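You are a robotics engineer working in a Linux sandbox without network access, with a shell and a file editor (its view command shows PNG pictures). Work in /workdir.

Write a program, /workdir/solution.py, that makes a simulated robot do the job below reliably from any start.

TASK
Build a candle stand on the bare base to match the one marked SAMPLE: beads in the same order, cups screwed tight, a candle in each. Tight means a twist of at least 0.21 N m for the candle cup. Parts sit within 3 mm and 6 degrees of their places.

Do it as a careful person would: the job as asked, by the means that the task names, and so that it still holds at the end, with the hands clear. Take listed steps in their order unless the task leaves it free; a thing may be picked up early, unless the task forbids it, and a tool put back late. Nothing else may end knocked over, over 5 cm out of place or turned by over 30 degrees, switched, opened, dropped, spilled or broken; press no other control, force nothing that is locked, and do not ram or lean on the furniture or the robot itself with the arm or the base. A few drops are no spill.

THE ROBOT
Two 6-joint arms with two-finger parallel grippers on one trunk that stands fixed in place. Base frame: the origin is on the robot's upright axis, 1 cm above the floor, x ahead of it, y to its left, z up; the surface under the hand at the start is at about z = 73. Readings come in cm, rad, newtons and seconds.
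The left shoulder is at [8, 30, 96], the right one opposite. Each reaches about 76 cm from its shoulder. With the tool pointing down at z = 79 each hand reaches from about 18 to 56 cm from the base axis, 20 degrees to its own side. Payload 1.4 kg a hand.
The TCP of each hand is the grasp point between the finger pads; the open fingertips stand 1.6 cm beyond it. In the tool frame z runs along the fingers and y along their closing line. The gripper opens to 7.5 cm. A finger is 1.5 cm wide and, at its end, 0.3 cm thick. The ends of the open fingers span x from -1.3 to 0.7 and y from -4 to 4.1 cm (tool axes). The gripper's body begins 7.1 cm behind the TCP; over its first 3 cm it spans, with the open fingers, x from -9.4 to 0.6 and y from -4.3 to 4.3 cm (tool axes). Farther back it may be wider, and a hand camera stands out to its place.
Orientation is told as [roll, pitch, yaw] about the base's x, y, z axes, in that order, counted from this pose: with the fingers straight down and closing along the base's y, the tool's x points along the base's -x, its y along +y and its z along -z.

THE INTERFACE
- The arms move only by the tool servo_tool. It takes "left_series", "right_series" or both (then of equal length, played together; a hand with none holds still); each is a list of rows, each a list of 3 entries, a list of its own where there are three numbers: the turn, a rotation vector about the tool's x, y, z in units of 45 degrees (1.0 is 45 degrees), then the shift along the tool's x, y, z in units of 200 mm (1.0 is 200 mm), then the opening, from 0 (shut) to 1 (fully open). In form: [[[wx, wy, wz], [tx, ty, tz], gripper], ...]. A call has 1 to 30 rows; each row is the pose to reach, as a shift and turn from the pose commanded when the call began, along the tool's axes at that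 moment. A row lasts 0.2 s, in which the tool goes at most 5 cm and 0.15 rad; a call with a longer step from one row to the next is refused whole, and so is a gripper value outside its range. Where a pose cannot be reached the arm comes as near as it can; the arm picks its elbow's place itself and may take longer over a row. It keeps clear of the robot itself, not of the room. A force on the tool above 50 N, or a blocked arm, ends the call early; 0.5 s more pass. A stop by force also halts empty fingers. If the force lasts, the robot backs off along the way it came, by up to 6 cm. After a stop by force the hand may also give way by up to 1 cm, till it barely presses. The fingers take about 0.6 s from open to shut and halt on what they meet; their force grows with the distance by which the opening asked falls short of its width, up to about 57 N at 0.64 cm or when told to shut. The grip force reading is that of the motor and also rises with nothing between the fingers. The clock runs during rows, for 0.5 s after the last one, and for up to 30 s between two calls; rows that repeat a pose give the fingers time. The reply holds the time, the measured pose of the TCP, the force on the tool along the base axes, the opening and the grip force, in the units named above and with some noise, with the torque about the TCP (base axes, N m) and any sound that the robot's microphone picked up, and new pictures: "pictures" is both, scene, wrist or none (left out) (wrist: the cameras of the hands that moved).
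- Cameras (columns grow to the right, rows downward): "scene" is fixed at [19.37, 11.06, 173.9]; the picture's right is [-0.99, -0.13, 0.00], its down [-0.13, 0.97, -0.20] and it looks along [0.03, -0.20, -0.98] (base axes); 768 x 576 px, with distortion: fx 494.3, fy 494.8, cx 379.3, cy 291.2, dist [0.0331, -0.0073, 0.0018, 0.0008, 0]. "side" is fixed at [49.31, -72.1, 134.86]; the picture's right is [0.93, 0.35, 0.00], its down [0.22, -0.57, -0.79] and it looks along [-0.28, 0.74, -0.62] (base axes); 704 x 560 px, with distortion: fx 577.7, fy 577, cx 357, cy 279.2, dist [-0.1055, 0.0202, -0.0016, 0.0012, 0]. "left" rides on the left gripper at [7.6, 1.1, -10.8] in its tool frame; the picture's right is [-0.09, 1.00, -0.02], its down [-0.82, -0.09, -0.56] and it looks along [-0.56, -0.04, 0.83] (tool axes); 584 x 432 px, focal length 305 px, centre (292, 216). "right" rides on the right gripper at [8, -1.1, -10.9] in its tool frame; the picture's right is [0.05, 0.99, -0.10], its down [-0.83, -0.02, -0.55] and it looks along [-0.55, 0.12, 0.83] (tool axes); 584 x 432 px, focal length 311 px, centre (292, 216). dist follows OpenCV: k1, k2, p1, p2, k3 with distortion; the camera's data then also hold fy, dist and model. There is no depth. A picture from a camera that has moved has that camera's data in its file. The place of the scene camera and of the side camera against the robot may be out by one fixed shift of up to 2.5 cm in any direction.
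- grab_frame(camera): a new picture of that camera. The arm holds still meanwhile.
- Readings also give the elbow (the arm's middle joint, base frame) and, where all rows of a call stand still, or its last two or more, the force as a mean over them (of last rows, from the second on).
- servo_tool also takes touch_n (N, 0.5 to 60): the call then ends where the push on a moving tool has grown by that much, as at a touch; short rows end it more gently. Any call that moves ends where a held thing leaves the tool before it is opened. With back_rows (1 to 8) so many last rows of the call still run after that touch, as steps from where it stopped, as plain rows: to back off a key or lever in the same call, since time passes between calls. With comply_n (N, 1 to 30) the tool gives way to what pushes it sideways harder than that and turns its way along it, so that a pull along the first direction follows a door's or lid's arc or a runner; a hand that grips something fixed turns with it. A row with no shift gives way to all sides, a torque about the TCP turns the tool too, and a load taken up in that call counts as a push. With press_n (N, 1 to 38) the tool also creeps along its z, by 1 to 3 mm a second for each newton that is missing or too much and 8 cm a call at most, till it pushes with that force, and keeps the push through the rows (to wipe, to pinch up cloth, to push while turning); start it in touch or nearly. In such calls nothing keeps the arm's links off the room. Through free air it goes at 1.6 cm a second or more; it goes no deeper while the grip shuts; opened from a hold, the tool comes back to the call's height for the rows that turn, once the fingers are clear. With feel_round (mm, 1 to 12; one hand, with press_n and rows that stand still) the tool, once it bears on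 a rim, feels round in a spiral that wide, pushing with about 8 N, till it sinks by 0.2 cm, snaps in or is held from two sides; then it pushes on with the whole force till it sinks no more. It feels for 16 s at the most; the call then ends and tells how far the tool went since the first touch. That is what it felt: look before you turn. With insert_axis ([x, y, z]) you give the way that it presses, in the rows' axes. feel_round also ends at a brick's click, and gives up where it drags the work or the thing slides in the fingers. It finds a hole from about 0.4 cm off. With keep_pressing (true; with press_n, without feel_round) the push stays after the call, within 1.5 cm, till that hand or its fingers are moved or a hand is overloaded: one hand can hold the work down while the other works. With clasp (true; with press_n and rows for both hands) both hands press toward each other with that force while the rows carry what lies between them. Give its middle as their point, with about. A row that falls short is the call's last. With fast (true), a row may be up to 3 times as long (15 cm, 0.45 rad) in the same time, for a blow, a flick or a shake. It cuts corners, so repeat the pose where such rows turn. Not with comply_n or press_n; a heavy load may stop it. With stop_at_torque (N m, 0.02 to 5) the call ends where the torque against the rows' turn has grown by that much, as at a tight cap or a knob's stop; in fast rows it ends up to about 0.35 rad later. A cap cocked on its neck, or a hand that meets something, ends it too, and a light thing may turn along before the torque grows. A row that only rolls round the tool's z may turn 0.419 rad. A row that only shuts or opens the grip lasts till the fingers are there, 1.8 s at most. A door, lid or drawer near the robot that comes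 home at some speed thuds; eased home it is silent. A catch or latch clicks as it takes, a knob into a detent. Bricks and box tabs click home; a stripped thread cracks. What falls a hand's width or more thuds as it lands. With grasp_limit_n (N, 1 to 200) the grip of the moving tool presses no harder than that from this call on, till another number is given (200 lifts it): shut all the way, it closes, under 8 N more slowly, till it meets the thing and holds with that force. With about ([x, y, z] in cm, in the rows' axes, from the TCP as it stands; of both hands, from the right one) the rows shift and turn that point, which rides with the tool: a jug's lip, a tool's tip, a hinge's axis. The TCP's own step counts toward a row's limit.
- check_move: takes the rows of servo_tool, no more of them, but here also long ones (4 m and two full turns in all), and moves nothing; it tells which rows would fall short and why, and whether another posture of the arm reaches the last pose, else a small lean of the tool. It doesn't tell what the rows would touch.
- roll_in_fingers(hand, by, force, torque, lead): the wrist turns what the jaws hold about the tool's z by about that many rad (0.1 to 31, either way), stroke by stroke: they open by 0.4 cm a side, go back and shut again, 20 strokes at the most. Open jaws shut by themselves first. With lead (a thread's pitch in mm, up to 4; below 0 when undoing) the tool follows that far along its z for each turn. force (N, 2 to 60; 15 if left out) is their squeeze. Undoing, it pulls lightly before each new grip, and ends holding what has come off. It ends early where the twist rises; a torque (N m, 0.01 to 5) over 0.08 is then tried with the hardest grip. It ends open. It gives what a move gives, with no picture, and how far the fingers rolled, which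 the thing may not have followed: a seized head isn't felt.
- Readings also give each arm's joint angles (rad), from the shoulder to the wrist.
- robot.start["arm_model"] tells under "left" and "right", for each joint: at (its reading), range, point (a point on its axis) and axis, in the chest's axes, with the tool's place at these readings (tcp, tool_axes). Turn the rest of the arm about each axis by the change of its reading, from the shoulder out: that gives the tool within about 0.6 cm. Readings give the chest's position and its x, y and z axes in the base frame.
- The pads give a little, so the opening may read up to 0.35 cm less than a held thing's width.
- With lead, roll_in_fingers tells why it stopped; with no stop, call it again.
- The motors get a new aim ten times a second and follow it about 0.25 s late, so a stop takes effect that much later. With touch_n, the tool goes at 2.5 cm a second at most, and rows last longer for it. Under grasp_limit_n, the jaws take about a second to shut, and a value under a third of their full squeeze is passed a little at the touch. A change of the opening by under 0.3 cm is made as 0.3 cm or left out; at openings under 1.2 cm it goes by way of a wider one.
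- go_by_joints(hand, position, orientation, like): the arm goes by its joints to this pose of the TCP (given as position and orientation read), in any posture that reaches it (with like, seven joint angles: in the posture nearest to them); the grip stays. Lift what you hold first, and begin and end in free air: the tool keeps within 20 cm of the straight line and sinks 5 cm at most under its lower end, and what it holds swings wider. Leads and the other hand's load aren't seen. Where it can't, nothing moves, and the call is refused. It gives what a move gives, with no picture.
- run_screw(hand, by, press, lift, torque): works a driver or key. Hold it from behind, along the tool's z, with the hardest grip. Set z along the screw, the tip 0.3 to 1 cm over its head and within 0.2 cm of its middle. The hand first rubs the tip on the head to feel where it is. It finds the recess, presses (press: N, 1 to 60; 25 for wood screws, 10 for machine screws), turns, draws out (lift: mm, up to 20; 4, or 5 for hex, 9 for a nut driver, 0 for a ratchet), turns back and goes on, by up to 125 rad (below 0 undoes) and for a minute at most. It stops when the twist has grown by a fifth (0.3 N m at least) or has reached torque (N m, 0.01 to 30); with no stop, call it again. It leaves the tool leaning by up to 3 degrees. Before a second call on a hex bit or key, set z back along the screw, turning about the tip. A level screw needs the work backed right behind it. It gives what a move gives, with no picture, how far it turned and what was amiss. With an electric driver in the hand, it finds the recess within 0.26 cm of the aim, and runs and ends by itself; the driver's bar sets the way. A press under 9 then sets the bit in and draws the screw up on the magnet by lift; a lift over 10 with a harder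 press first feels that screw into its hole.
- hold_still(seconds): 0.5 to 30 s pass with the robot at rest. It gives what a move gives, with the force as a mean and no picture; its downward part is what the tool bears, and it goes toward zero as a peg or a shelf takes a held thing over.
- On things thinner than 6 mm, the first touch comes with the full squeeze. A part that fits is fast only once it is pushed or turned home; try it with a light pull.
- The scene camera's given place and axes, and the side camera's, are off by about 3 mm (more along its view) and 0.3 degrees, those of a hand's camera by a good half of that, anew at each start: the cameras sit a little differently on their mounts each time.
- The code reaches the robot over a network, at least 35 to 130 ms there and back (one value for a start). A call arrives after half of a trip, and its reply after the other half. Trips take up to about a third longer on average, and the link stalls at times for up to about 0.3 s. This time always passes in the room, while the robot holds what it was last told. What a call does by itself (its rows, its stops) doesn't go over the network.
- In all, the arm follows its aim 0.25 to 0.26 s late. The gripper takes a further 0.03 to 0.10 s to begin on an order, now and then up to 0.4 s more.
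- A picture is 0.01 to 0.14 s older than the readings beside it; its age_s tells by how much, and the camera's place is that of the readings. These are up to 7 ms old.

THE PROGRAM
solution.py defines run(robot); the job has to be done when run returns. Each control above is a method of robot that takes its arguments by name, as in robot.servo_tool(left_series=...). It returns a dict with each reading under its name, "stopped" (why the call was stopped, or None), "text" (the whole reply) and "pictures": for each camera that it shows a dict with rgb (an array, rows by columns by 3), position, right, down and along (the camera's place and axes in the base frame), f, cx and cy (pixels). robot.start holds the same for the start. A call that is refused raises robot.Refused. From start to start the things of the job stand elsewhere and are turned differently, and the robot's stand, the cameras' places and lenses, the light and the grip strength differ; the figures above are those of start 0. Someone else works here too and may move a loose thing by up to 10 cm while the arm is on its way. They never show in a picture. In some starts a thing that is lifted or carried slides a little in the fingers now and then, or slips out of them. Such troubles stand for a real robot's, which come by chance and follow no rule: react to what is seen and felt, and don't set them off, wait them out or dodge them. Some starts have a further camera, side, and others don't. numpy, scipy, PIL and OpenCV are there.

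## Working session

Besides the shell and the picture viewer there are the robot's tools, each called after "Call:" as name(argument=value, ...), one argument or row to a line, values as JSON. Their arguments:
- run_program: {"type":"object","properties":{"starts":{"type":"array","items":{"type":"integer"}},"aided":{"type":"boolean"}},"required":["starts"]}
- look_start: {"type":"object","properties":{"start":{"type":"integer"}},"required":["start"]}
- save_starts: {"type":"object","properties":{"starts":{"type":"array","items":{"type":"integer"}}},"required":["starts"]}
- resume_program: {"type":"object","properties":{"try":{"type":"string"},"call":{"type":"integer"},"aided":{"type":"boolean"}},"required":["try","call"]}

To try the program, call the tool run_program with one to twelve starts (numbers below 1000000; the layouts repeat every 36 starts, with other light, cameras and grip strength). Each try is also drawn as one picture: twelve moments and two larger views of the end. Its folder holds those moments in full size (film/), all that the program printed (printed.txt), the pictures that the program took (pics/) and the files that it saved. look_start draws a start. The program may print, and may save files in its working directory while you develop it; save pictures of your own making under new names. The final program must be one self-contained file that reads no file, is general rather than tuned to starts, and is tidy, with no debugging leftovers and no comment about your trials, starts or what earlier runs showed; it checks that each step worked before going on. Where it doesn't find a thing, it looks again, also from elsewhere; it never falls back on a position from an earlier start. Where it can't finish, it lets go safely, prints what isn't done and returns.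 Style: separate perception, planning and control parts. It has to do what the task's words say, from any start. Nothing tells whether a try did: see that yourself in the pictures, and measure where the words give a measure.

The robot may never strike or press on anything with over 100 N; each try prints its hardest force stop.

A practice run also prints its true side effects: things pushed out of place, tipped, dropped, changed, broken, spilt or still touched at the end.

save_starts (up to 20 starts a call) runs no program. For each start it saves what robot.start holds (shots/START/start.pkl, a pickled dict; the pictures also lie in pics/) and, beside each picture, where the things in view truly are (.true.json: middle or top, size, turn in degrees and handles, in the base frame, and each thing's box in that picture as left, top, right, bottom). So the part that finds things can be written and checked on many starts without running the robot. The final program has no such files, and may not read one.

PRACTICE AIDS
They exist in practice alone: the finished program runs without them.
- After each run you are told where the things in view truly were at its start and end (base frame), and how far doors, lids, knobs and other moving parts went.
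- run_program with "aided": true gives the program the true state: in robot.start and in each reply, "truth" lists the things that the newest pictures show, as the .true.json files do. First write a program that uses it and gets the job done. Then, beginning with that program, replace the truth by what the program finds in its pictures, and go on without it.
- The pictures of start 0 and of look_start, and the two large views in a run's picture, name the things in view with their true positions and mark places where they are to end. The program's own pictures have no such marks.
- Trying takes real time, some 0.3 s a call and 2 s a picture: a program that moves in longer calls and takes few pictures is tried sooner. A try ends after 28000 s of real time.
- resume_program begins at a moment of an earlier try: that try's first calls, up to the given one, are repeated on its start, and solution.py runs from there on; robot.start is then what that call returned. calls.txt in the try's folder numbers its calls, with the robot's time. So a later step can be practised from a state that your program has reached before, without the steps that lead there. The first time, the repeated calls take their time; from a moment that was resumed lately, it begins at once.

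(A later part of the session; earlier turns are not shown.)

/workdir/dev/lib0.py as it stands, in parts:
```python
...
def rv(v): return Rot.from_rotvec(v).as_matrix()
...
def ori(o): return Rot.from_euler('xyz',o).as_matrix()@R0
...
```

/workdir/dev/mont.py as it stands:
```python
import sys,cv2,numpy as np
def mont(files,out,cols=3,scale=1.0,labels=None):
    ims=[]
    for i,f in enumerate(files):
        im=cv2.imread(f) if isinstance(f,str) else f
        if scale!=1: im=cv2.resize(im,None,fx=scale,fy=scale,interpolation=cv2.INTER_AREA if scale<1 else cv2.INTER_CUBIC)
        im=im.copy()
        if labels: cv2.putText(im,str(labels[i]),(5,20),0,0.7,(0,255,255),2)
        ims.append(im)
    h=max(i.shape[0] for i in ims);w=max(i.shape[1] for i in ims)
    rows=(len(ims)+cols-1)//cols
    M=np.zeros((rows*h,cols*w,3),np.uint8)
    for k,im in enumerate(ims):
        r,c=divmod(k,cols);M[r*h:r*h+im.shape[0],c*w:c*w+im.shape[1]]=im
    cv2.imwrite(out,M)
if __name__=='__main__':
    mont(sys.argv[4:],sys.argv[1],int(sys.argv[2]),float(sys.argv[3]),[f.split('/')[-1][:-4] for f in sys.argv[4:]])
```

View /workdir/view/a.png

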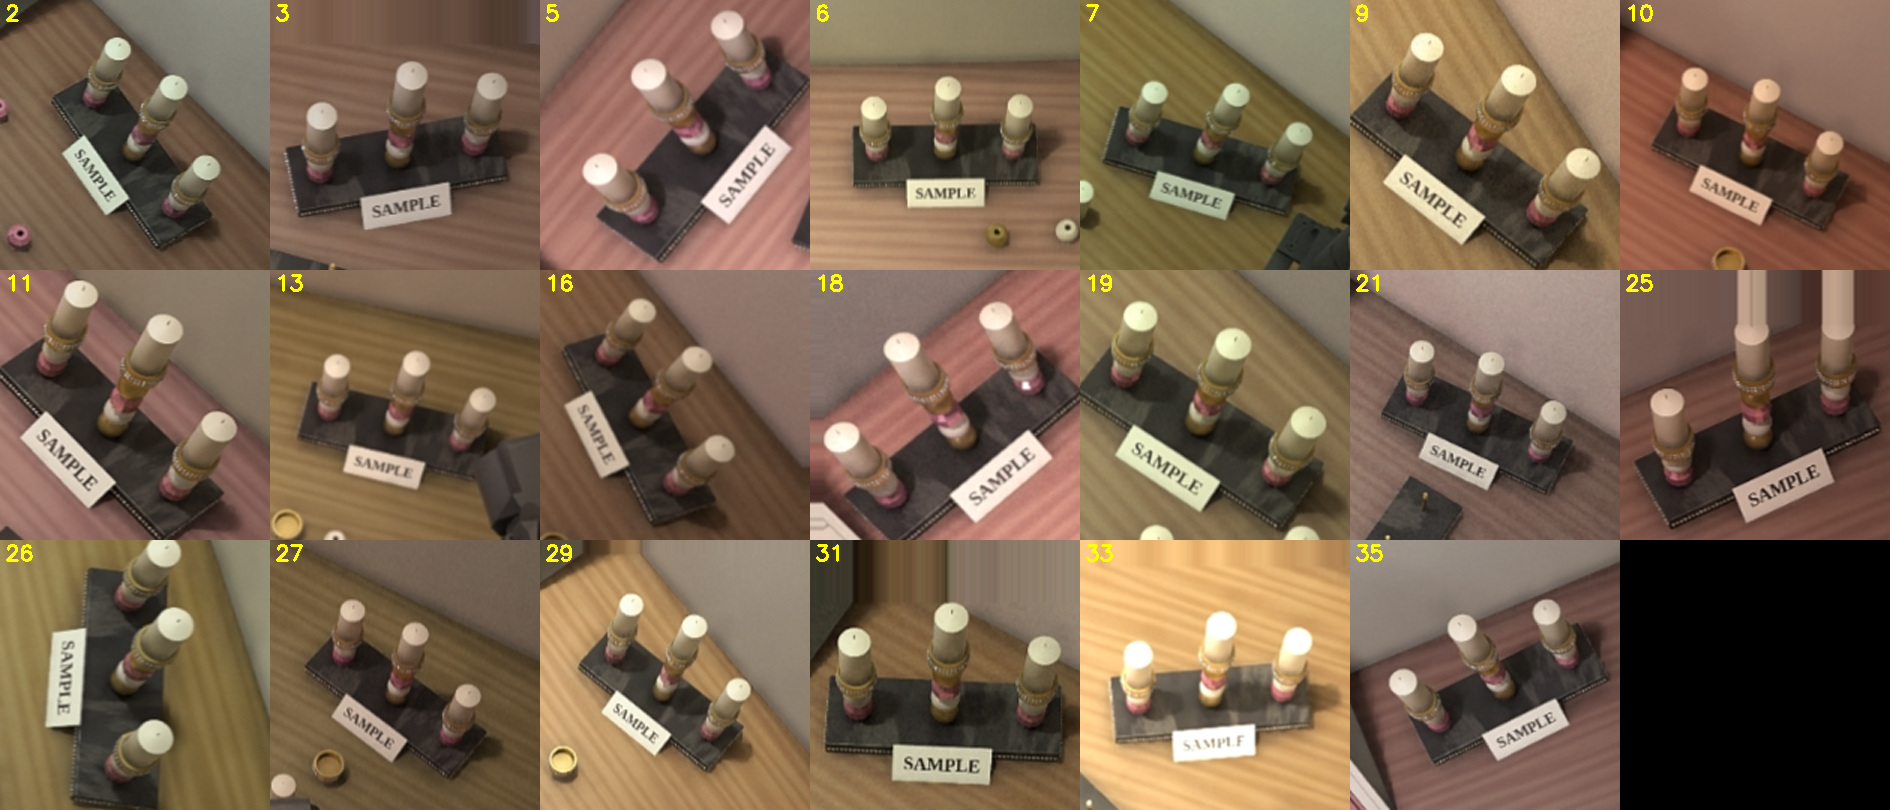

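Call:
run_program(
  starts=[0,4,15],
  aided=true,
)

```text
start 0: the program ran to its end; ended at 60 s after 28 calls; force stops 0; side effects: none; picture: runs/003_start0/film.png
truly, at the start (base frame, cm): bare stand base middle [33.8, -7.1, 78.6], turned -99.0 degrees; crystal bead middle [47.8, 12.1, 74.1], turned -46.0 degrees; pearl bead middle [23.2, 0.3, 74.1], turned -117.0 degrees; wax candle middle [18.6, -22.3, 76.4], turned -17.0 degrees; metal bead middle [35.8, 9.3, 74.1], turned 10.0 degrees; pearl bead middle [25.8, 12.9, 74.1], turned -120.0 degrees; crystal bead middle [22.9, -34.9, 74.1], turned -149.0 degrees; metal bead middle [53.8, -0.8, 74.1], turned 74.0 degrees; wax candle middle [24.7, -16.2, 76.4], turned -149.0 degrees; crystal bead middle [31.3, 11.8, 74.1], turned -114.0 degrees; pearl bead middle [35.1, 27.7, 74.1], turned -128.0 degrees; wax candle middle [48.6, -19.7, 76.4], turned -65.0 degrees; candle cup middle [37.0, -34.3, 74.4], turned 68.0 degrees; candle cup middle [56.3, 5.2, 74.4], turned 112.0 degrees; candle cup middle [39.5, 16.5, 74.4], turned -111.0 degrees; earring box middle [45.7, 44.2, 73.9], turned -86.0 degrees
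truly, at the end (base frame, cm): bare stand base middle [33.8, -7.1, 78.6], turned -99.0 degrees; crystal bead middle [47.8, 12.1, 74.1], turned -46.0 degrees; pearl bead middle [23.2, 0.3, 74.1], turned -117.0 degrees; wax candle middle [18.6, -22.3, 76.4], turned -17.0 degrees; metal bead middle [35.8, 9.3, 74.1], turned 10.0 degrees; pearl bead middle [25.8, 12.9, 74.1], turned -120.0 degrees; crystal bead middle [22.9, -34.9, 74.1], turned -149.0 degrees; metal bead middle [53.8, -0.8, 74.1], turned 74.0 degrees; wax candle middle [24.7, -16.2, 76.4], turned -149.0 degrees; crystal bead middle [31.3, 11.8, 74.1], turned -114.0 degrees; pearl bead middle [35.1, 27.7, 74.1], turned -128.0 degrees; wax candle middle [48.6, -19.7, 76.4], turned -65.0 degrees; candle cup middle [37.0, -34.3, 74.4], turned 68.0 degrees; candle cup middle [56.3, 5.2, 74.4], turned 112.0 degrees; candle cup middle [39.5, 16.5, 74.4], turned -111.0 degrees; earring box middle [45.7, 44.2, 73.9], turned -86.0 degrees
 'right hand would fall short: row 1 (row 1: joint 4 at its end (1 is at the shoulder); short by 32.9 cm and 0.0 rad; no clear posture reaches the last pose from here)', 'right hand would fall short': 'row 1 (row 1: joint 4 at its end (1 is at the shoulder); short by 32.9 cm and 0.0 rad; no clear posture reaches the last pose from here)', 'truth': [{'name': 'bare stand base', 'centre': [33.8, -7.1, 78.6], 'size': [23.5, 7.8, 11.0], 'yaw': -99.0, 'tilt': 0, 'foot_top_z': [73.0, 84.1]}, {'name': 'crystal bead', 'centre': [47.8, 12.1, 74.1], 'size': [2.8, 2.8, 2.2], 'yaw': -46.0, 'tilt': 0, 'foot_top_z': [73.0, 75.2]}, {'name': 'pearl bead', 'centre': [23.2, 0.3, 74.1], 'size': [2.8, 2.8, 2.2], 'yaw': -117.0, 'tilt': 0, 'foot_top_z': [73.0, 75.2]}, {'name': 'wax candle', 'centre':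 [18.6, -22.3, 76.4], 'size': [2.9, 2.9, 6.6], 'yaw': -17.0, 'tilt': 0, 'foot_top_z': [73.0, 79.7]}, {'name': 'metal bead', 'centre': [35.8, 9.3, 74.1], 'size': [2.8, 2.8, 2.2], 'yaw': 10.0, 'tilt': 0, 'foot_top_z': [73.0, 75.2]}, {'name': 'pearl bead', 'centre': [25.8, 12.9, 74.1], 'size': [2.8, 2.8, 2.2], 'yaw': -120.0, 'tilt': 0, 'foot_top_z': [73.0, 75.2]}, {'name': 'crystal bead', 'centre': [22.9, -34.9, 74.1], 'size': [2.8, 2.8, 2.2], 'yaw': -149.0, 'tilt': 0, 'foot_top_z': [73.0, 75.2]}, {'name': 'metal bead', 'centre': [53.8, -0.8, 74.1], 'size': [2.8, 2.8, 2.2], 'yaw': 74.0, 'tilt': 0, 'foot_top_z': [73.0, 75.2]}, {'name': 'wax candle', 'centre': [24.7, -16.2, 76.4], 'size': [2.9, 2.9, 6.6], 'yaw': -149.0, 'tilt': 0, 'foot_top_z': [73.0, 79.7]}, {'name': 'crystal bead', 'centre': [31.3, 11.8, 74.1], 'size': [2.8, 2.8, 2.2], 'yaw': -114.0, 'tilt': 0, 'foot_top_z': [73.0, 75.2]}, {'name': 'pearl bead', 'centre': [35.1, 27.7, 74.1], 'size': [2.8, 2.8, 2.2], 'yaw': -128.0, 'tilt': 0, 'foot_top_z': [73.0, 75.2]}, {'name': 'wax candle', 'centre': [48.6, -19.7, 76.4], 'size': [2.9, 2.9, 6.6], 'yaw': -65.0, 'tilt': 0, 'foot_top_z': [73.0, 79.7]}, {'name': 'candle cup', 'centre': [37.0, -34.3, 74.4], 'size': [3.8, 3.8, 2.6], 'yaw': 68.0, 'tilt': 0, 'foot_top_z': [73.0, 75.7]}, {'name': 'candle cup', 'centre': [56.3, 5.2, 74.4], 'size': [3.8, 3.8, 2.6], 'yaw': 112.0, 'tilt': 0, 'foot_top_z': [73.0, 75.7]}, {'name': 'candle cup', 'centre': [39.5, 16.5, 74.4], 'size': [3.8, 3.8, 2.6], 'yaw': -111.0, 'tilt': 0, 'foot_top_z': [73.0, 75.7]}, {'name': 'earring box', 'centre': [45.7, 44.2, 73.9], 'size': [6.0, 4.7, 1.7], 'yaw': -86.0, 'tilt': 0, 'foot_top_z': [73.0, 74.7]}], 'pictures': {}}

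start 4: the program ran to its end; ended at 60 s after 28 calls; force stops 0; side effects: none; picture: runs/003_start4/film.png
truly, at the start (base frame, cm): bare stand base middle [46.1, -3.5, 80.2], turned 70.0 degrees; crystal bead middle [28.4, 29.6, 75.8], turned 33.0 degrees; pearl bead middle [41.0, 12.4, 75.8], turned -151.0 degrees; wax candle middle [24.4, -17.8, 78.0], turned -159.0 degrees; metal bead middle [44.8, 30.8, 75.8], turned -42.0 degrees; pearl bead middle [32.5, -8.5, 75.8], turned 135.0 degrees; crystal bead middle [34.1, 14.5, 75.8], turned -165.0 degrees; metal bead middle [46.9, 13.2, 75.8], turned 26.0 degrees; wax candle middle [27.0, 9.3, 78.0], turned 56.0 degrees; crystal bead middle [45.5, 44.9, 75.8], turned -16.0 degrees; pearl bead middle [33.2, 5.2, 75.8], turned -153.0 degrees; wax candle middle [58.1, -20.7, 78.0], turned 138.0 degrees; candle cup middle [25.9, 2.1, 76.0], turned 12.0 degrees; candle cup middle [57.7, 8.9, 76.0], turned -69.0 degrees; candle cup middle [40.3, 33.5, 76.0], turned -161.0 degrees
truly, at the end (base frame, cm): bare stand base middle [46.1, -3.5, 80.2], turned 70.0 degrees; crystal bead middle [28.4, 29.6, 75.8], turned 33.0 degrees; pearl bead middle [41.0, 12.4, 75.8], turned -151.0 degrees; wax candle middle [24.4, -17.8, 78.0], turned -159.0 degrees; metal bead middle [44.8, 30.8, 75.8], turned -42.0 degrees; pearl bead middle [32.5, -8.5, 75.8], turned 135.0 degrees; crystal bead middle [34.1, 14.5, 75.8], turned -165.0 degrees; metal bead middle [46.9, 13.2, 75.8], turned 26.0 degrees; wax candle middle [27.0, 9.3, 78.0], turned 56.0 degrees; crystal bead middle [45.5, 44.9, 75.8], turned -16.0 degrees; pearl bead middle [33.2, 5.2, 75.8], turned -153.0 degrees; wax candle middle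 [58.1, -20.7, 78.0], turned 138.0 degrees; candle cup middle [25.9, 2.1, 76.0], turned 12.0 degrees; candle cup middle [57.7, 8.9, 76.0], turned -69.0 degrees; candle cup middle [40.3, 33.5, 76.0], turned -161.0 degrees; earring box middle [37.9, 59.6, 75.6], turned -69.0 degrees
 'text': 'right hand would fall short: row 1 (row 1: joint 4 at its end (1 is at the shoulder); short by 33.0 cm and 0.0 rad; no clear posture reaches the last pose from here)', 'right hand would fall short': 'row 1 (row 1: joint 4 at its end (1 is at the shoulder); short by 33.0 cm and 0.0 rad; no clear posture reaches the last pose from here)', 'truth': [{'name': 'bare stand base', 'centre': [46.1, -3.5, 80.2], 'size': [23.2, 7.7, 10.9], 'yaw': 70.0, 'tilt': 0, 'foot_top_z': [74.7, 85.6]}, {'name': 'crystal bead', 'centre': [28.4, 29.6, 75.8], 'size': [2.8, 2.8, 2.1], 'yaw': 33.0, 'tilt': 0, 'foot_top_z': [74.7, 76.8]}, {'name': 'pearl bead', 'centre': [41.0, 12.4, 75.8], 'size': [2.8, 2.8, 2.1], 'yaw': -151.0, 'tilt': 0, 'foot_top_z': [74.7, 76.8]}, {'name': 'wax candle', 'centre': [24.4, -17.8, 78.0], 'size': [2.9, 2.9, 6.6], 'yaw': -159.0, 'tilt': 0, 'foot_top_z': [74.7, 81.3]}, {'name': 'metal bead', 'centre': [44.8, 30.8, 75.8], 'size': [2.8, 2.8, 2.1], 'yaw': -42.0, 'tilt': 0, 'foot_top_z': [74.7, 76.8]}, {'name': 'pearl bead', 'centre': [32.5, -8.5, 75.8], 'size': [2.8, 2.8, 2.1], 'yaw': 135.0, 'tilt': 0, 'foot_top_z': [74.7, 76.8]}, {'name': 'crystal bead', 'centre': [34.1, 14.5, 75.8], 'size': [2.8, 2.8, 2.1], 'yaw': -165.0, 'tilt': 0, 'foot_top_z': [74.7, 76.8]}, {'name': 'metal bead', 'centre': [46.9, 13.2, 75.8], 'size': [2.8, 2.8, 2.1], 'yaw': 26.0, 'tilt': 0, 'foot_top_z': [74.7, 76.8]}, {'name': 'wax candle', 'centre': [27.0, 9.3, 78.0], 'size': [2.9, 2.9, 6.6], 'yaw': 56.0, 'tilt':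 0, 'foot_top_z': [74.7, 81.3]}, {'name': 'crystal bead', 'centre': [45.5, 44.9, 75.8], 'size': [2.8, 2.8, 2.1], 'yaw': -16.0, 'tilt': 0, 'foot_top_z': [74.7, 76.8]}, {'name': 'pearl bead', 'centre': [33.2, 5.2, 75.8], 'size': [2.8, 2.8, 2.1], 'yaw': -153.0, 'tilt': 0, 'foot_top_z': [74.7, 76.8]}, {'name': 'wax candle', 'centre': [58.1, -20.7, 78.0], 'size': [2.9, 2.9, 6.6], 'yaw': 138.0, 'tilt': 0, 'foot_top_z': [74.7, 81.3]}, {'name': 'candle cup', 'centre': [25.9, 2.1, 76.0], 'size': [3.8, 3.8, 2.6], 'yaw': 12.0, 'tilt': 0, 'foot_top_z': [74.7, 77.3]}, {'name': 'candle cup', 'centre': [57.7, 8.9, 76.0], 'size': [3.8, 3.8, 2.6], 'yaw': -69.0, 'tilt': 0, 'foot_top_z': [74.7, 77.3]}, {'name': 'candle cup', 'centre': [40.3, 33.5, 76.0], 'size': [3.8, 3.8, 2.6], 'yaw': -161.0, 'tilt': 0, 'foot_top_z': [74.7, 77.3]}, {'name': 'earring box', 'centre': [37.9, 59.6, 75.6], 'size': [5.3, 4.1, 1.7], 'yaw': -69.0, 'tilt': 0, 'foot_top_z': [74.7, 76.5]}], 'pictures': {}}

start 15: the program ran to its end; ended at 59 s after 28 calls; force stops 0; side effects: none; picture: runs/003_start15/film.png
truly, at the start (base frame, cm): bare stand base middle [44.1, -0.5, 79.3], turned -110.0 degrees; crystal bead middle [29.0, -18.4, 74.8], turned 84.0 degrees; pearl bead middle [47.5, 24.0, 74.8], turned -106.0 degrees; wax candle middle [54.3, -1.7, 77.1], turned 30.0 degrees; metal bead middle [43.8, -20.3, 74.8], turned 125.0 degrees; pearl bead middle [42.5, 19.0, 74.8], turned -83.0 degrees; crystal bead middle [54.2, 23.1, 74.8], turned -41.0 degrees; metal bead middle [56.6, 28.9, 74.8], turned 126.0 degrees; wax candle middle [29.5, -9.9, 77.1], turned -154.0 degrees; crystal bead middle [27.2, -25.8, 74.8], turned 120.0 degrees; pearl bead middle [37.7, 25.2, 74.8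], turned -104.0 degrees; wax candle middle [36.4, -18.4, 77.1], turned 89.0 degrees; candle cup middle [32.7, 12.3, 75.0], turned 66.0 degrees; candle cup middle [31.4, 23.1, 75.0], turned -43.0 degrees; candle cup middle [24.5, 7.4, 75.0], turned -14.0 degrees
truly, at the end (base frame, cm): 
6, 0.286]
right_elbow: [14.81, -27.41, 121.41]
right joints allow a turn about the tool's z of: [1.745, -2.443]
chest position: [-0.02, -0.0, 96.0]
chest axes: [[1.0, 0.0, 0.0], [0.0, 1.0, 0.0], [0.0, 0.0, 1.0]]
dict_keys(['stopped', 'text', 't', 'left_position', 'left_orientation', 'left_force', 'left_mean force', 'left_wrist_torque', 'left_grip_width', 'left_grip_force', 'left_joint angles', 'left_elbow', 'right_position', 'right_orientation', 'right_force', 'right_mean force', 'right_wrist_torque', 'right_grip_width', 'right_grip_force', 'right_joint angles', 'right_elbow', "right joints allow a turn about the tool's z of", 'chest position', 'chest axes', 'truth', 'pictures'])
[]
move right t=35.4 real 1.4 err [-0.01 -0.09  0.13] [ 0.4 -0.4 -0.3] F [-2.3, -2.1, -1.2] [0.03, 0.02, -0.04] w 7.5 0.1 None
move right t=37.8 real 1.5 err [-0.08 -0.33  0.14] [-0.1  0.2 -0.4] F [-1.7, -2.8, -0.3] [-0.03, 0.01, -0.02] w 7.5 0.0 None
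move right t=39.8 real 1.4 err [-0.02  0.13 -0.16] [-0.3  0.3 -0.3] F [2.8, 2.1, 0.2] [-0.05, -0.01, 0.01] w 7.5 0.0 None
move right t=44.6 real 2.8 err [-0.04  0.07 -0.1 ] [-0.2  0.3  0.4] F [2.4, 1.4, 1.5] [0.05, 0.02, 0.01] w 7.5 0.0 None
move right t=46.4 real 1.2 err [ 0.06 -0.28  0.3 ] [ 0.2 -0.2  0.2] F [-4.6, -4.4, -1.7] [0.08, -0.03, 0.04] w 7.5 0.0 None
move right t=49.1 real 1.9 err [-0.07 -0.07 -0.25] [-0.7  0.5 -0.2] F [2.0, 1.5, 0.2] [-0.06, 0.07, -0.02] w 7.5 0.1 None
move right t=50.9 real 1.3 err [-0.09 -0.19  0.2 ] [ 0.  -0.2 -0.7] F [-4.1, -2.4, -2.0] [0.04, -0.03, -0.01] w 7.5 0.1 None
move right t=52.5 real 1.3 err [ 1.41 -3.24  0.12] [ 1. -1. -3.] F [-2.4, -3.4, 0.0] [0.02, 0.0, 0.03] w 7.5 0.0 None
move right t=55.1 real 1.8 err [ 0.51 -1.66 -0.78] [ 0.8 -0.7 -3. ] F [1.8, 1.8, 0.7] [0.03, -0.03, -0.02] w 7.5 0.0 None
move right t=56.7 real 1.3 err [ 0.08 -1.79 -0.53] [ 0.1 -0.9 -2.9] F [4.9, 1.9, 0.6] [-0.06, 0.04, 0.0] w 7.5 0.0 None
move right t=58.7 real 1.4 err [-0.43 -2.62 -0.7 ] [ 0.5 -1.  -3. ] F [-3.2, 0.2, -2.2] [0.01, -0.05, -0.04] w 7.5 0.1 None
dict_keys(['stopped', 'text', 'taken', 'truth', 'pictures']) taken
{'stopped': None, 'text': 'right hand would fall short: row 1 (row 1: joint 4 at its end (1 is at the shoulder); short by 33.1 cm and 0.0 rad; no clear posture reaches the last pose from here)', 'right hand would fall short': 'row 1 (row 1: joint 4 at its end (1 is at the shoulder); short by 33.1 cm and 0.0 rad; no clear posture reaches the last pose from here)', 'truth': [], 'pictures': {}}
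```

```bash
cd /workdir; ls runs/003_start0 runs/003_start0/pics | head -30; cut -c1-220 runs/003_start0/printed.txt | grep -v '^left_\|^right_' | head -24; ls -la --time-style=full-iso runs/*/log.pkl runs/*/film.png; head -5 runs/003_start0/calls.txt | cut -c1-200; python3 dev/mont.py view/a.png 4 0.8 $(ls runs/003_start4/pics/*left.png | head -13 | tail -12)
```

```text
runs/003_start0:
calls.txt
film
film.png
log.pkl
pics
printed.txt
solution.py

runs/003_start0/pics:
000_left.json
000_left.png
000_right.json
000_right.png
000_scene.json
000_scene.png
000_side.json
000_side.png
002_left.json
002_left.png
003_left.json
003_left.png
005_left.json
005_left.png
006_left.json
006_left.png
007_left.json
007_left.png
009_left.json
009_left.png
/workdir/runs/003_start0 ['Refused', 'start']
dict_keys(['stopped', 'text', 't', 'left_position', 'left_orientation', 'left_force', 'left_wrist_torque', 'left_grip_width', 'left_grip_force', 'left_joint angles', 'left_elbow', 'right_position', 'right_orientation', '
move right t=1.4 real 0.8 err [-0.09  0.15  0.  ] [ 0.  -0.2  0. ] F [-4.3, 2.6, -3.7] [-0.04, -0.08, -0.08] w 7.5 0.0 None
move left t=3.3 real 1.2 err [-0.18  0.05  0.02] [-0.5  0.  -0.1] F [-2.8, 1.5, -1.3] [-0.03, 0.03, -0.01] w 7.5 0.0 None
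t: 3.3
left joints allow a turn about the tool's z of: [2.443, -1.745]
chest position: [-0.01, 0.01, 96.01]
chest axes: [[1.0, 0.0, 0.0], [0.0, 1.0, 0.0], [0.0, 0.0, 1.0]]
dict_keys(['stopped', 'text', 't', 'left_position', 'left_orientation', 'left_force', 'left_mean force', 'left_wrist_torque', 'left_grip_width', 'left_grip_force', 'left_joint angles', 'left_elbow', 'right_position', 'ri
[{'name': 'bare stand base', 'centre': [33.8, -7.1, 78.6], 'size': [23.5, 7.8, 11.0], 'yaw': -99.0, 'tilt': 0, 'foot_top_z': [73.0, 84.1]}, {'name': 'crystal bead', 'centre': [47.8, 12.1, 74.1], 'size': [2.8, 2.8, 2.2], 
move left t=5.4 real 1.3 err [0.01 0.05 0.12] [-0.4 -0.2  0.3] F [-5.7, 5.4, -1.9] [0.01, -0.02, 0.02] w 7.5 0.1 None
move left t=7.8 real 1.9 err [-0.11  0.16  0.08] [0.1 0.1 0.4] F [-2.1, 2.5, -1.5] [0.02, -0.02, 0.05] w 7.5 0.1 None
move left t=9.9 real 1.4 err [-0.07  0.01 -0.1 ] [0.2 0.3 0.1] F [2.6, -1.9, 0.9] [0.04, 0.05, 0.02] w 7.5 0.0 None
move left t=14.8 real 2.5 err [ 0.   -0.12 -0.22] [ 0.2  0.4 -0.3] F [3.3, -2.4, 0.8] [0.04, 0.01, -0.03] w 7.5 0.0 None
move left t=16.6 real 1.4 err [0.13 0.01 0.23] [-0.1 -0.3 -0.2] F [-2.5, 2.1, -1.5] [-0.06, -0.02, -0.02] w 7.5 0.0 None
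move left t=19.5 real 1.7 err [ 0.06  0.01 -0.12] [0.4 0.3 0.2] F [10.0, -3.3, 2.2] [0.04, 0.06, 0.05] w 7.5 0.1 None
move left t=21.3 real 1.3 err [-0.03  0.16  0.12] [-0.  -0.2  0.3] F [-4.2, 2.8, -2.1] [0.01, 0.01, 0.03] w 7.5 0.0 None
move left t=23.0 real 1.3 err [1.36 3.05 0.49] [-1.5 -1.6  2.8] F [-5.0, 6.2, -2.2] [-0.03, -0.05, -0.02] w 7.5 0.1 None
move left t=25.7 real 1.6 err [ 0.31  2.05 -0.63] [-0.7 -0.7  3. ] F [-0.2, 0.1, -0.2] [0.04, -0.07, 0.01] w 7.5 0.1 None
move left t=27.3 real 1.2 err [-0.22  2.2  -0.66] [-0.4 -0.7  3.2] F [2.1, -0.9, 0.1] [0.01, -0.01, 0.04] w 7.5 0.0 None
move left t=29.4 real 1.4 err [-0.84  2.73 -0.57] [-0.3 -0.8  3. ] F [0.0, -0.5, -0.6] [0.01, -0.08, -0.04] w 7.5 0.0 None
move left t=31.3 real 0.9 err [-1.38  2.18 -0.69] [-0.5 -1.5  2.8] F [4.3, 2.2, 2.8] [-0.07, -0.03, 0.1] w 7.5 0.0 None
move right t=33.7 real 1.5 err [-0.16 -0.07  0.08] [0.4 0.  0.1] F [-3.4, -1.8, -1.6] [0.05, 0.01, 0.03] w 7.5 0.0 None
t: 33.7
-rw-r--r-- 1 agent agent  1324323 1970-01-01 00:00:00.000000000 +0000 runs/003_start0/film.png
-rw-r--r-- 1 agent agent 23655397 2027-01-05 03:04:57.554790911 +0000 runs/003_start0/log.pkl
-rw-r--r-- 1 agent agent  1201640 1970-01-01 00:00:00.000000000 +0000 runs/003_start15/film.png
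-rw-r--r-- 1 agent agent 23620629 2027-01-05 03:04:59.266790983 +0000 runs/003_start15/log.pkl
-rw-r--r-- 1 agent agent  1283398 1970-01-01 00:00:00.000000000 +0000 runs/003_start4/film.png
-rw-r--r-- 1 agent agent 23654755 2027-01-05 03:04:58.962790970 +0000 runs/003_start4/log.pkl
1 1.4 s servo_tool
2 3.3 s servo_tool
3 5.4 s servo_tool
4 7.8 s servo_tool
5 9.9 s servo_tool
```

View /workdir/view/a.png

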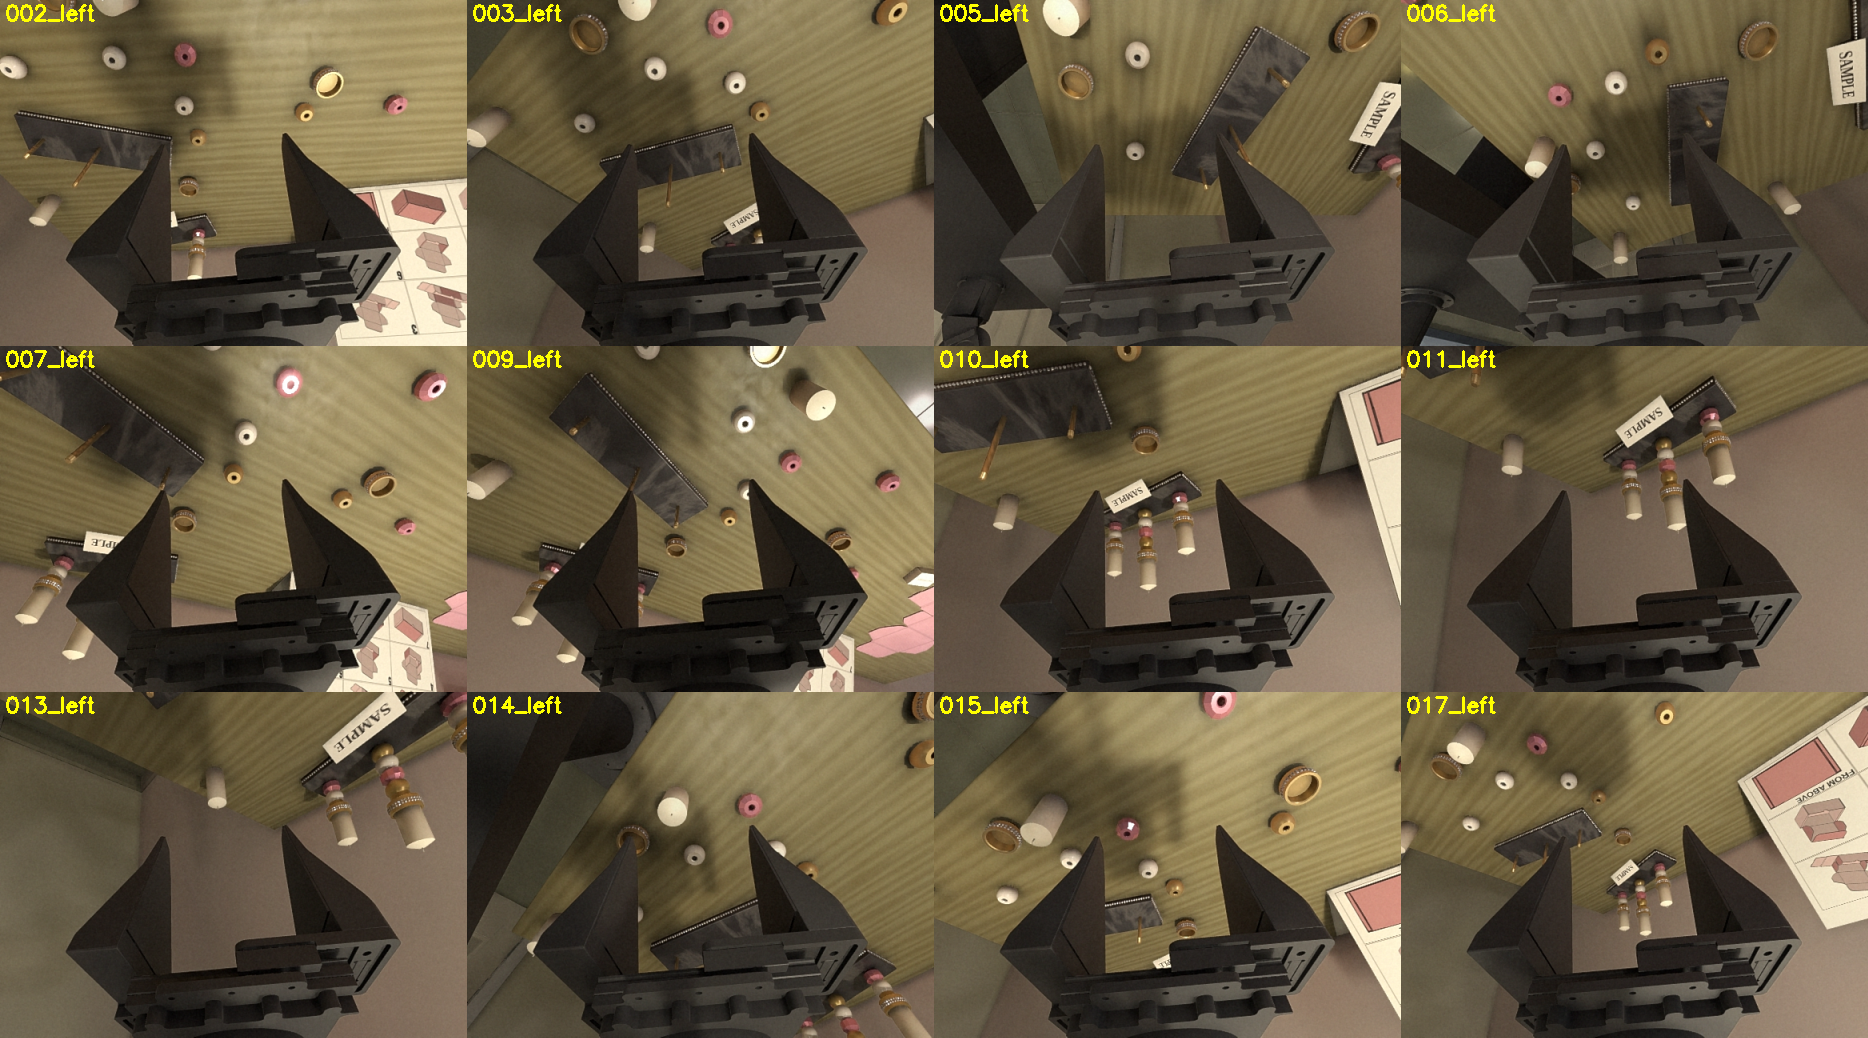

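```bash
cd /workdir; cat > dev/pnp0.py <<'E'
import pickle,sys,numpy as np,cv2
sys.path.insert(0,'dev')
from lib0 import *
from mont import mont
from scipy.optimize import least_squares
from scipy import ndimage as ni
np.set_printoptions(suppress=True,precision=2,linewidth=200)
def cam(p): return np.array([p['right'],p['down'],p['along']]).T,np.array(p['position'])
def proj(p,R,c,X):
    q=(np.atleast_2d(X)-c)@R
    return q[:,:2]/q[:,2:]*p['f']+[p['cx']-.5,p['cy']-.5]
def holes(p,z):
    R,c=cam(p); res=0.08
    xs=np.arange(c[0]-40,c[0]+40,res);ys=np.arange(c[1]-40,c[1]+40,res)
    X,Y=np.meshgrid(xs,ys);P=np.stack([X.ravel(),Y.ravel(),X.ravel()*0+z],1)
    uv=proj(p,R,c,P); uv[((P-c)@R)[:,2]<1]=-99
    uv=uv.reshape(*X.shape,2).astype(np.float32)
    g=np.log(p['rgb'].astype(np.float32).max(2)+10)
    im=cv2.remap(g,uv[...,0],uv[...,1],cv2.INTER_LINEAR,borderValue=0)
    a=cv2.GaussianBlur(im,(0,0),1.5)
    ring=np.min([ni.shift(a,(9*np.sin(t),9*np.cos(t)),order=0) for t in np.arange(12)*np.pi/6],0)
    s=ring-cv2.GaussianBlur(im,(0,0),2.2)
    pk=np.argwhere((s==ni.maximum_filter(s,15))&(s>0.5))
    out=[]
    for i,j in pk:
        w=np.exp(im[i-9:i+10,j-9:j+10])
        if w.shape!=(19,19): continue
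        yy,xx=np.mgrid[-9:10,-9:10]
        th=(np.exp(ring[i,j])+w[9,9])/2
        m=np.clip((th-w)/(0.3*th)+.5,0,1)*(np.hypot(xx,yy)<8.5)
        out.append([xs[j]+res*(m*xx).sum()/m.sum(),ys[i]+res*(m*yy).sum()/m.sum(),z])
    return np.array(out).reshape(-1,3)
if __name__=='__main__':
  for run in sys.argv[1:]:
    log=pickle.load(open(run+'/log.pkl','rb')); T=log[0][2]['truth']
    B=np.array([[*t['centre'][:2],t['foot_top_z'][1]] for t in T if 'bead' in t['name']])
    obs=[]
    for tag,cmd,rep in log:
        for h,p in rep['pictures'].items():
            if h not in('left','right') or h+'_position' not in rep: continue
            H=holes(p,B[0,2]); R,c=cam(p)
            if not len(H): continue
            uv=proj(p,R,c,H); pb=proj(p,R,c,B)
            best=None
            for i in range(len(uv)):
                for j in range(len(pb)):
                    d=uv[i]-pb[j]
                    if np.linalg.norm(d)>60: continue
                    D=np.linalg.norm(uv[:,None]-d-pb[None],axis=2)
                    sc=np.exp(-(D.min(1)/20)**2).sum()-np.linalg.norm(d)/200
                    if best is None or sc>best[0]: best=(sc,D)
            if best is None: continue
            D=best[1]; ok=D.min(1)<28; X=B[D.argmin(1)][ok]; uv=uv[ok]
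            tcp=np.array(rep[h+'_position']);Rt=ori(rep[h+'_orientation'])
            obs.append((h,rep[h+'_joint angles'],Rt,tcp,{k:v for k,v in p.items() if k!='rgb'},X,uv))
            if ok.sum()<4: continue
            f=lambda x:(proj(p,rv(x[:3])@R,rv(x[:3])@(c-tcp)+tcp+x[3:],X)-uv).ravel()
            r=least_squares(f,np.zeros(6))
            print(run[-8:],h,np.array(rep[h+'_joint angles'])[[0,1,3,4,5,6]],ok.sum(),'rot',np.degrees(r.x[:3]),'tool',np.degrees(Rt.T@r.x[:3]),'dp',r.x[3:],'rms %.2f'%np.sqrt(np.mean(r.fun**2)))
    pickle.dump((log[0][2]['arm_model'],obs),open(run+'/obs.pkl','wb'))
E
python3 dev/pnp0.py runs/003_*
```

```text
3_start0 left [-0.    0.07  1.69  1.38  1.57 -0.  ] 5 rot [-0.29  0.63 -1.25] tool [0.3  0.63 1.25] dp [ 0.22  0.63 -0.07] rms 0.21
3_start0 left [0.29 0.28 1.5  1.36 1.56 0.29] 4 rot [-0.86  0.62 -1.26] tool [0.86 0.63 1.26] dp [0.25 1.04 0.18] rms 0.14
3_start0 left [0.59 0.48 1.3  1.35 1.57 0.07] 5 rot [ 1.49 -0.65 -0.95] tool [-1.61  0.18  0.96] dp [0.02 0.2  0.25] rms 0.27
3_start0 left [ 0.78  0.58  1.23  1.33  1.57 -0.61] 5 rot [ 1.55 -0.84 -0.99] tool [-1.1   1.37  0.99] dp [0.2  0.16 0.16] rms 0.34
3_start0 left [ 0.51  0.48  1.38  1.28  1.57 -1.41] 6 rot [ 0.94 -0.29 -1.08] tool [0.04 0.99 1.07] dp [0.17 0.14 0.21] rms 0.31
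3_start0 left [0.44 0.6  1.21 1.34 1.57 0.96] 5 rot [ 0.73  0.59 -1.31] tool [-0.93  0.14  1.31] dp [0.12 0.13 0.26] rms 0.30
3_start0 left [0.68 0.65 1.08 1.41 1.57 1.38] 5 rot [ 1.58 -0.74 -0.96] tool [-0.74 -1.58  0.97] dp [-0.09  0.01 -0.1 ] rms 0.27
3_start0 left [ 0.69  0.48  1.56  1.34  1.58 -0.04] 5 rot [ 1.17 -0.77 -1.26] tool [-1.65  0.22  0.88] dp [ 0.24 -0.02  0.15] rms 0.30
3_start0 left [ 0.34  0.13  2.04  0.96  1.57 -0.13] 6 rot [ 1.04 -0.22 -1.1 ] tool [-1.01  0.27  1.12] dp [0.04 0.24 0.23] rms 0.33
3_start0 left [ 0.09  0.17  1.41  1.4   1.48 -0.54] 7 rot [ 0.9  -0.07 -0.98] tool [-0.56  0.48  1.11] dp [-0.12  0.24  0.14] rms 0.24
3_start0 right [0.59 0.48 1.3  1.36 1.57 0.07] 5 rot [ 0.85  0.76 -1.77] tool [-1.1   0.23  1.78] dp [-0.27 -0.21  0.4 ] rms 0.21
3_start0 right [ 0.78  0.58  1.22  1.34  1.57 -0.61] 4 rot [ 0.93  0.69 -1.96] tool [-0.86 -0.8   1.95] dp [-0.41 -0.54  0.13] rms 0.20
3_start0 right [ 0.51  0.49  1.38  1.28  1.57 -1.41] 4 rot [ 3.26  0.14 -1.21] tool [ 0.99 -3.11  1.2 ] dp [-0.41 -1.01 -0.72] rms 0.09
3_start0 right [ 0.34  0.13  2.03  0.96  1.57 -0.13] 5 rot [ 1.05  0.42 -1.49] tool [-1.11 -0.09  1.51] dp [-0.32 -0.05  0.51] rms 0.14
_start15 right [0.7  0.17 1.45 1.51 1.57 0.7 ] 4 rot [16.9  49.37 -0.37] tool [-17.    49.32   1.05] dp [ 25.47 -10.47  -1.41] rms 2.76
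_start15 left [0.52 0.23 1.48 1.44 1.57 0.51] 5 rot [ 0.44 -0.12 -2.9 ] tool [-0.44 -0.1   2.9 ] dp [ 0.06  0.26 -0.1 ] rms 0.16
_start15 left [0.29 0.29 1.5  1.36 1.57 0.29] 5 rot [ 0.62 -0.36 -2.91] tool [-0.63 -0.36  2.9 ] dp [-0.02  0.01 -0.28] rms 0.22
_start15 left [0.59 0.48 1.31 1.35 1.57 0.07] 5 rot [ 0.1  -0.61 -2.9 ] tool [-0.39 -0.47  2.9 ] dp [ 0.04  0.33 -0.19] rms 0.24
_start15 left [0.44 0.59 1.22 1.33 1.57 0.95] 4 rot [ 0.47 -0.12 -3.32] tool [-0.36 -0.35  3.32] dp [-0.22  0.33 -0.16] rms 0.14
_start15 left [0.68 0.64 1.09 1.41 1.57 1.38] 4 rot [ 0.57 -0.09 -3.21] tool [-0.38 -0.41  3.22] dp [-0.18  0.67 -0.08] rms 0.14
_start15 left [ 0.08  0.17  1.41  1.39  1.48 -0.55] 5 rot [ 1.11 -0.47 -2.92] tool [-0.6   0.26  3.09] dp [-0.17 -0.57 -0.14] rms 0.15
_start15 right [0.74 1.06 0.31 1.31 1.57 0.01] 4 rot [-5.32  2.47  2.33] tool [ 1.03  5.4  -3.1 ] dp [-0.18 -2.38 -1.02] rms 0.19
3_start4 right [0.76 0.28 1.38 1.48 1.57 0.75] 6 rot [-0.19 -0.77 -3.07] tool [ 0.18 -0.78  3.07] dp [ 0.19  0.01 -0.13] rms 0.10
3_start4 left [0.45 0.13 1.56 1.45 1.58 0.45] 8 rot [-2.13 -1.46 -3.13] tool [ 2.13 -1.48  3.12] dp [-0.18 -0.72  0.26] rms 0.13
3_start4 left [0.29 0.29 1.49 1.36 1.57 0.29] 7 rot [-1.84 -1.52 -3.29] tool [ 1.83 -1.53  3.3 ] dp [ 0.01 -0.62  0.33] rms 0.15
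3_start4 left [0.59 0.48 1.3  1.36 1.57 0.08] 6 rot [-2.   -0.85 -3.01] tool [ 1.33 -1.72  3.01] dp [-0.   -0.71  0.16] rms 0.11
3_start4 left [ 0.51  0.49  1.38  1.28  1.57 -1.41] 5 rot [-2.16 -0.98 -3.35] tool [-1.66 -1.68  3.35] dp [ 0.01 -0.84  0.07] rms 0.05
3_start4 left [0.45 0.59 1.22 1.33 1.57 0.96] 4 rot [-1.93 -1.29 -3.24] tool [ 2.32 -0.18  3.24] dp [-0.17 -0.7   0.24] rms 0.13
3_start4 left [0.68 0.64 1.1  1.4  1.57 1.38] 4 rot [-2.12 -0.95 -3.11] tool [2.24 0.65 3.1 ] dp [-0.23 -0.69  0.17] rms 0.12
3_start4 left [ 0.34  0.14  2.03  0.96  1.57 -0.13] 5 rot [-2.13 -1.49 -3.55] tool [ 1.27 -2.3   3.53] dp [ 0.04 -0.45  0.29] rms 0.11
3_start4 left [ 0.09  0.17  1.41  1.4   1.48 -0.54] 5 rot [-0.78 -2.69 -3.44] tool [-0.31 -2.64  3.55] dp [-0.07 -0.44  0.51] rms 0.06
3_start4 right [0.59 0.48 1.3  1.36 1.57 0.08] 4 rot [-0.54 -0.76 -3.23] tool [ 0.85 -0.39  3.23] dp [0.03 0.05 0.07] rms 0.08
3_start4 right [ 0.78  0.57  1.23  1.33  1.57 -0.61] 5 rot [-0.25 -0.67 -3.24] tool [0.72 0.14 3.24] dp [-0.12 -0.09 -0.04] rms 0.12
3_start4 right [ 0.51  0.5   1.37  1.28  1.57 -1.41] 4 rot [-0.42 -0.76 -2.98] tool [0.56 0.63 2.98] dp [-0.33 -0.05  0.08] rms 0.02
```

```bash
cd /workdir; cat > dev/ov0.py <<'E'
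import sys; sys.path.insert(0,'dev')
from pnp0 import *
run='runs/003_start4'
log=pickle.load(open(run+'/log.pkl','rb')); T=log[0][2]['truth']; b=T[0]
_,obs=pickle.load(open(run+'/obs.pkl','rb'))
a=np.radians(b['yaw']);u=np.array([np.cos(a),np.sin(a),0]);v=np.array([-u[1],u[0],0]);z=np.array([0,0,1.])
o=np.array([*b['centre'][:2],b['foot_top_z'][0]]);L,W,H=b['size']
ims=[]
for h,q,Rt,tcp,p,X,uv in obs:
    if h!='left' or len(X)<4 or not(abs(q[6]+1.41)<.05 or abs(q[6]-1.38)<.05): continue
    R,c=cam(p)
    f=lambda x:(proj(p,rv(x[:3])@R,rv(x[:3])@(c-tcp)+tcp+x[3:],X)-uv).ravel()
    x=least_squares(f,np.zeros(6)).x; c=rv(x[:3])@(c-tcp)+tcp+x[3:];R=rv(x[:3])@R
    rgb=[r['pictures'][h]['rgb'] for _,_,r in log if h in r['pictures'] and r.get(h+'_joint angles')==q][0]
    S=3;im=cv2.resize(rgb[...,::-1],None,fx=S,fy=S,interpolation=cv2.INTER_CUBIC)
    pts=[o+i*L/2*u+j*W/2*v+k*z for i in(-1,1) for j in(-1,1) for k in(0,1.2)]+[o+i*8.2*u+k*z for i in(-1,0,1) for k in(1.2,H-4.26*abs(i))]
    for w in proj(p,R,c,np.array(pts)): cv2.circle(im,tuple(np.round((w+.5)*S-.5).astype(int)),2,(0,255,0),-1)
    m=((proj(p,R,c,o+z*2)[0])*S)
    ims.append(cv2.getRectSubPix(im,(750,750),tuple(m)))
mont(ims,'view/a.png',2)
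E
python3 dev/ov0.py
```

```text
(no output)
```

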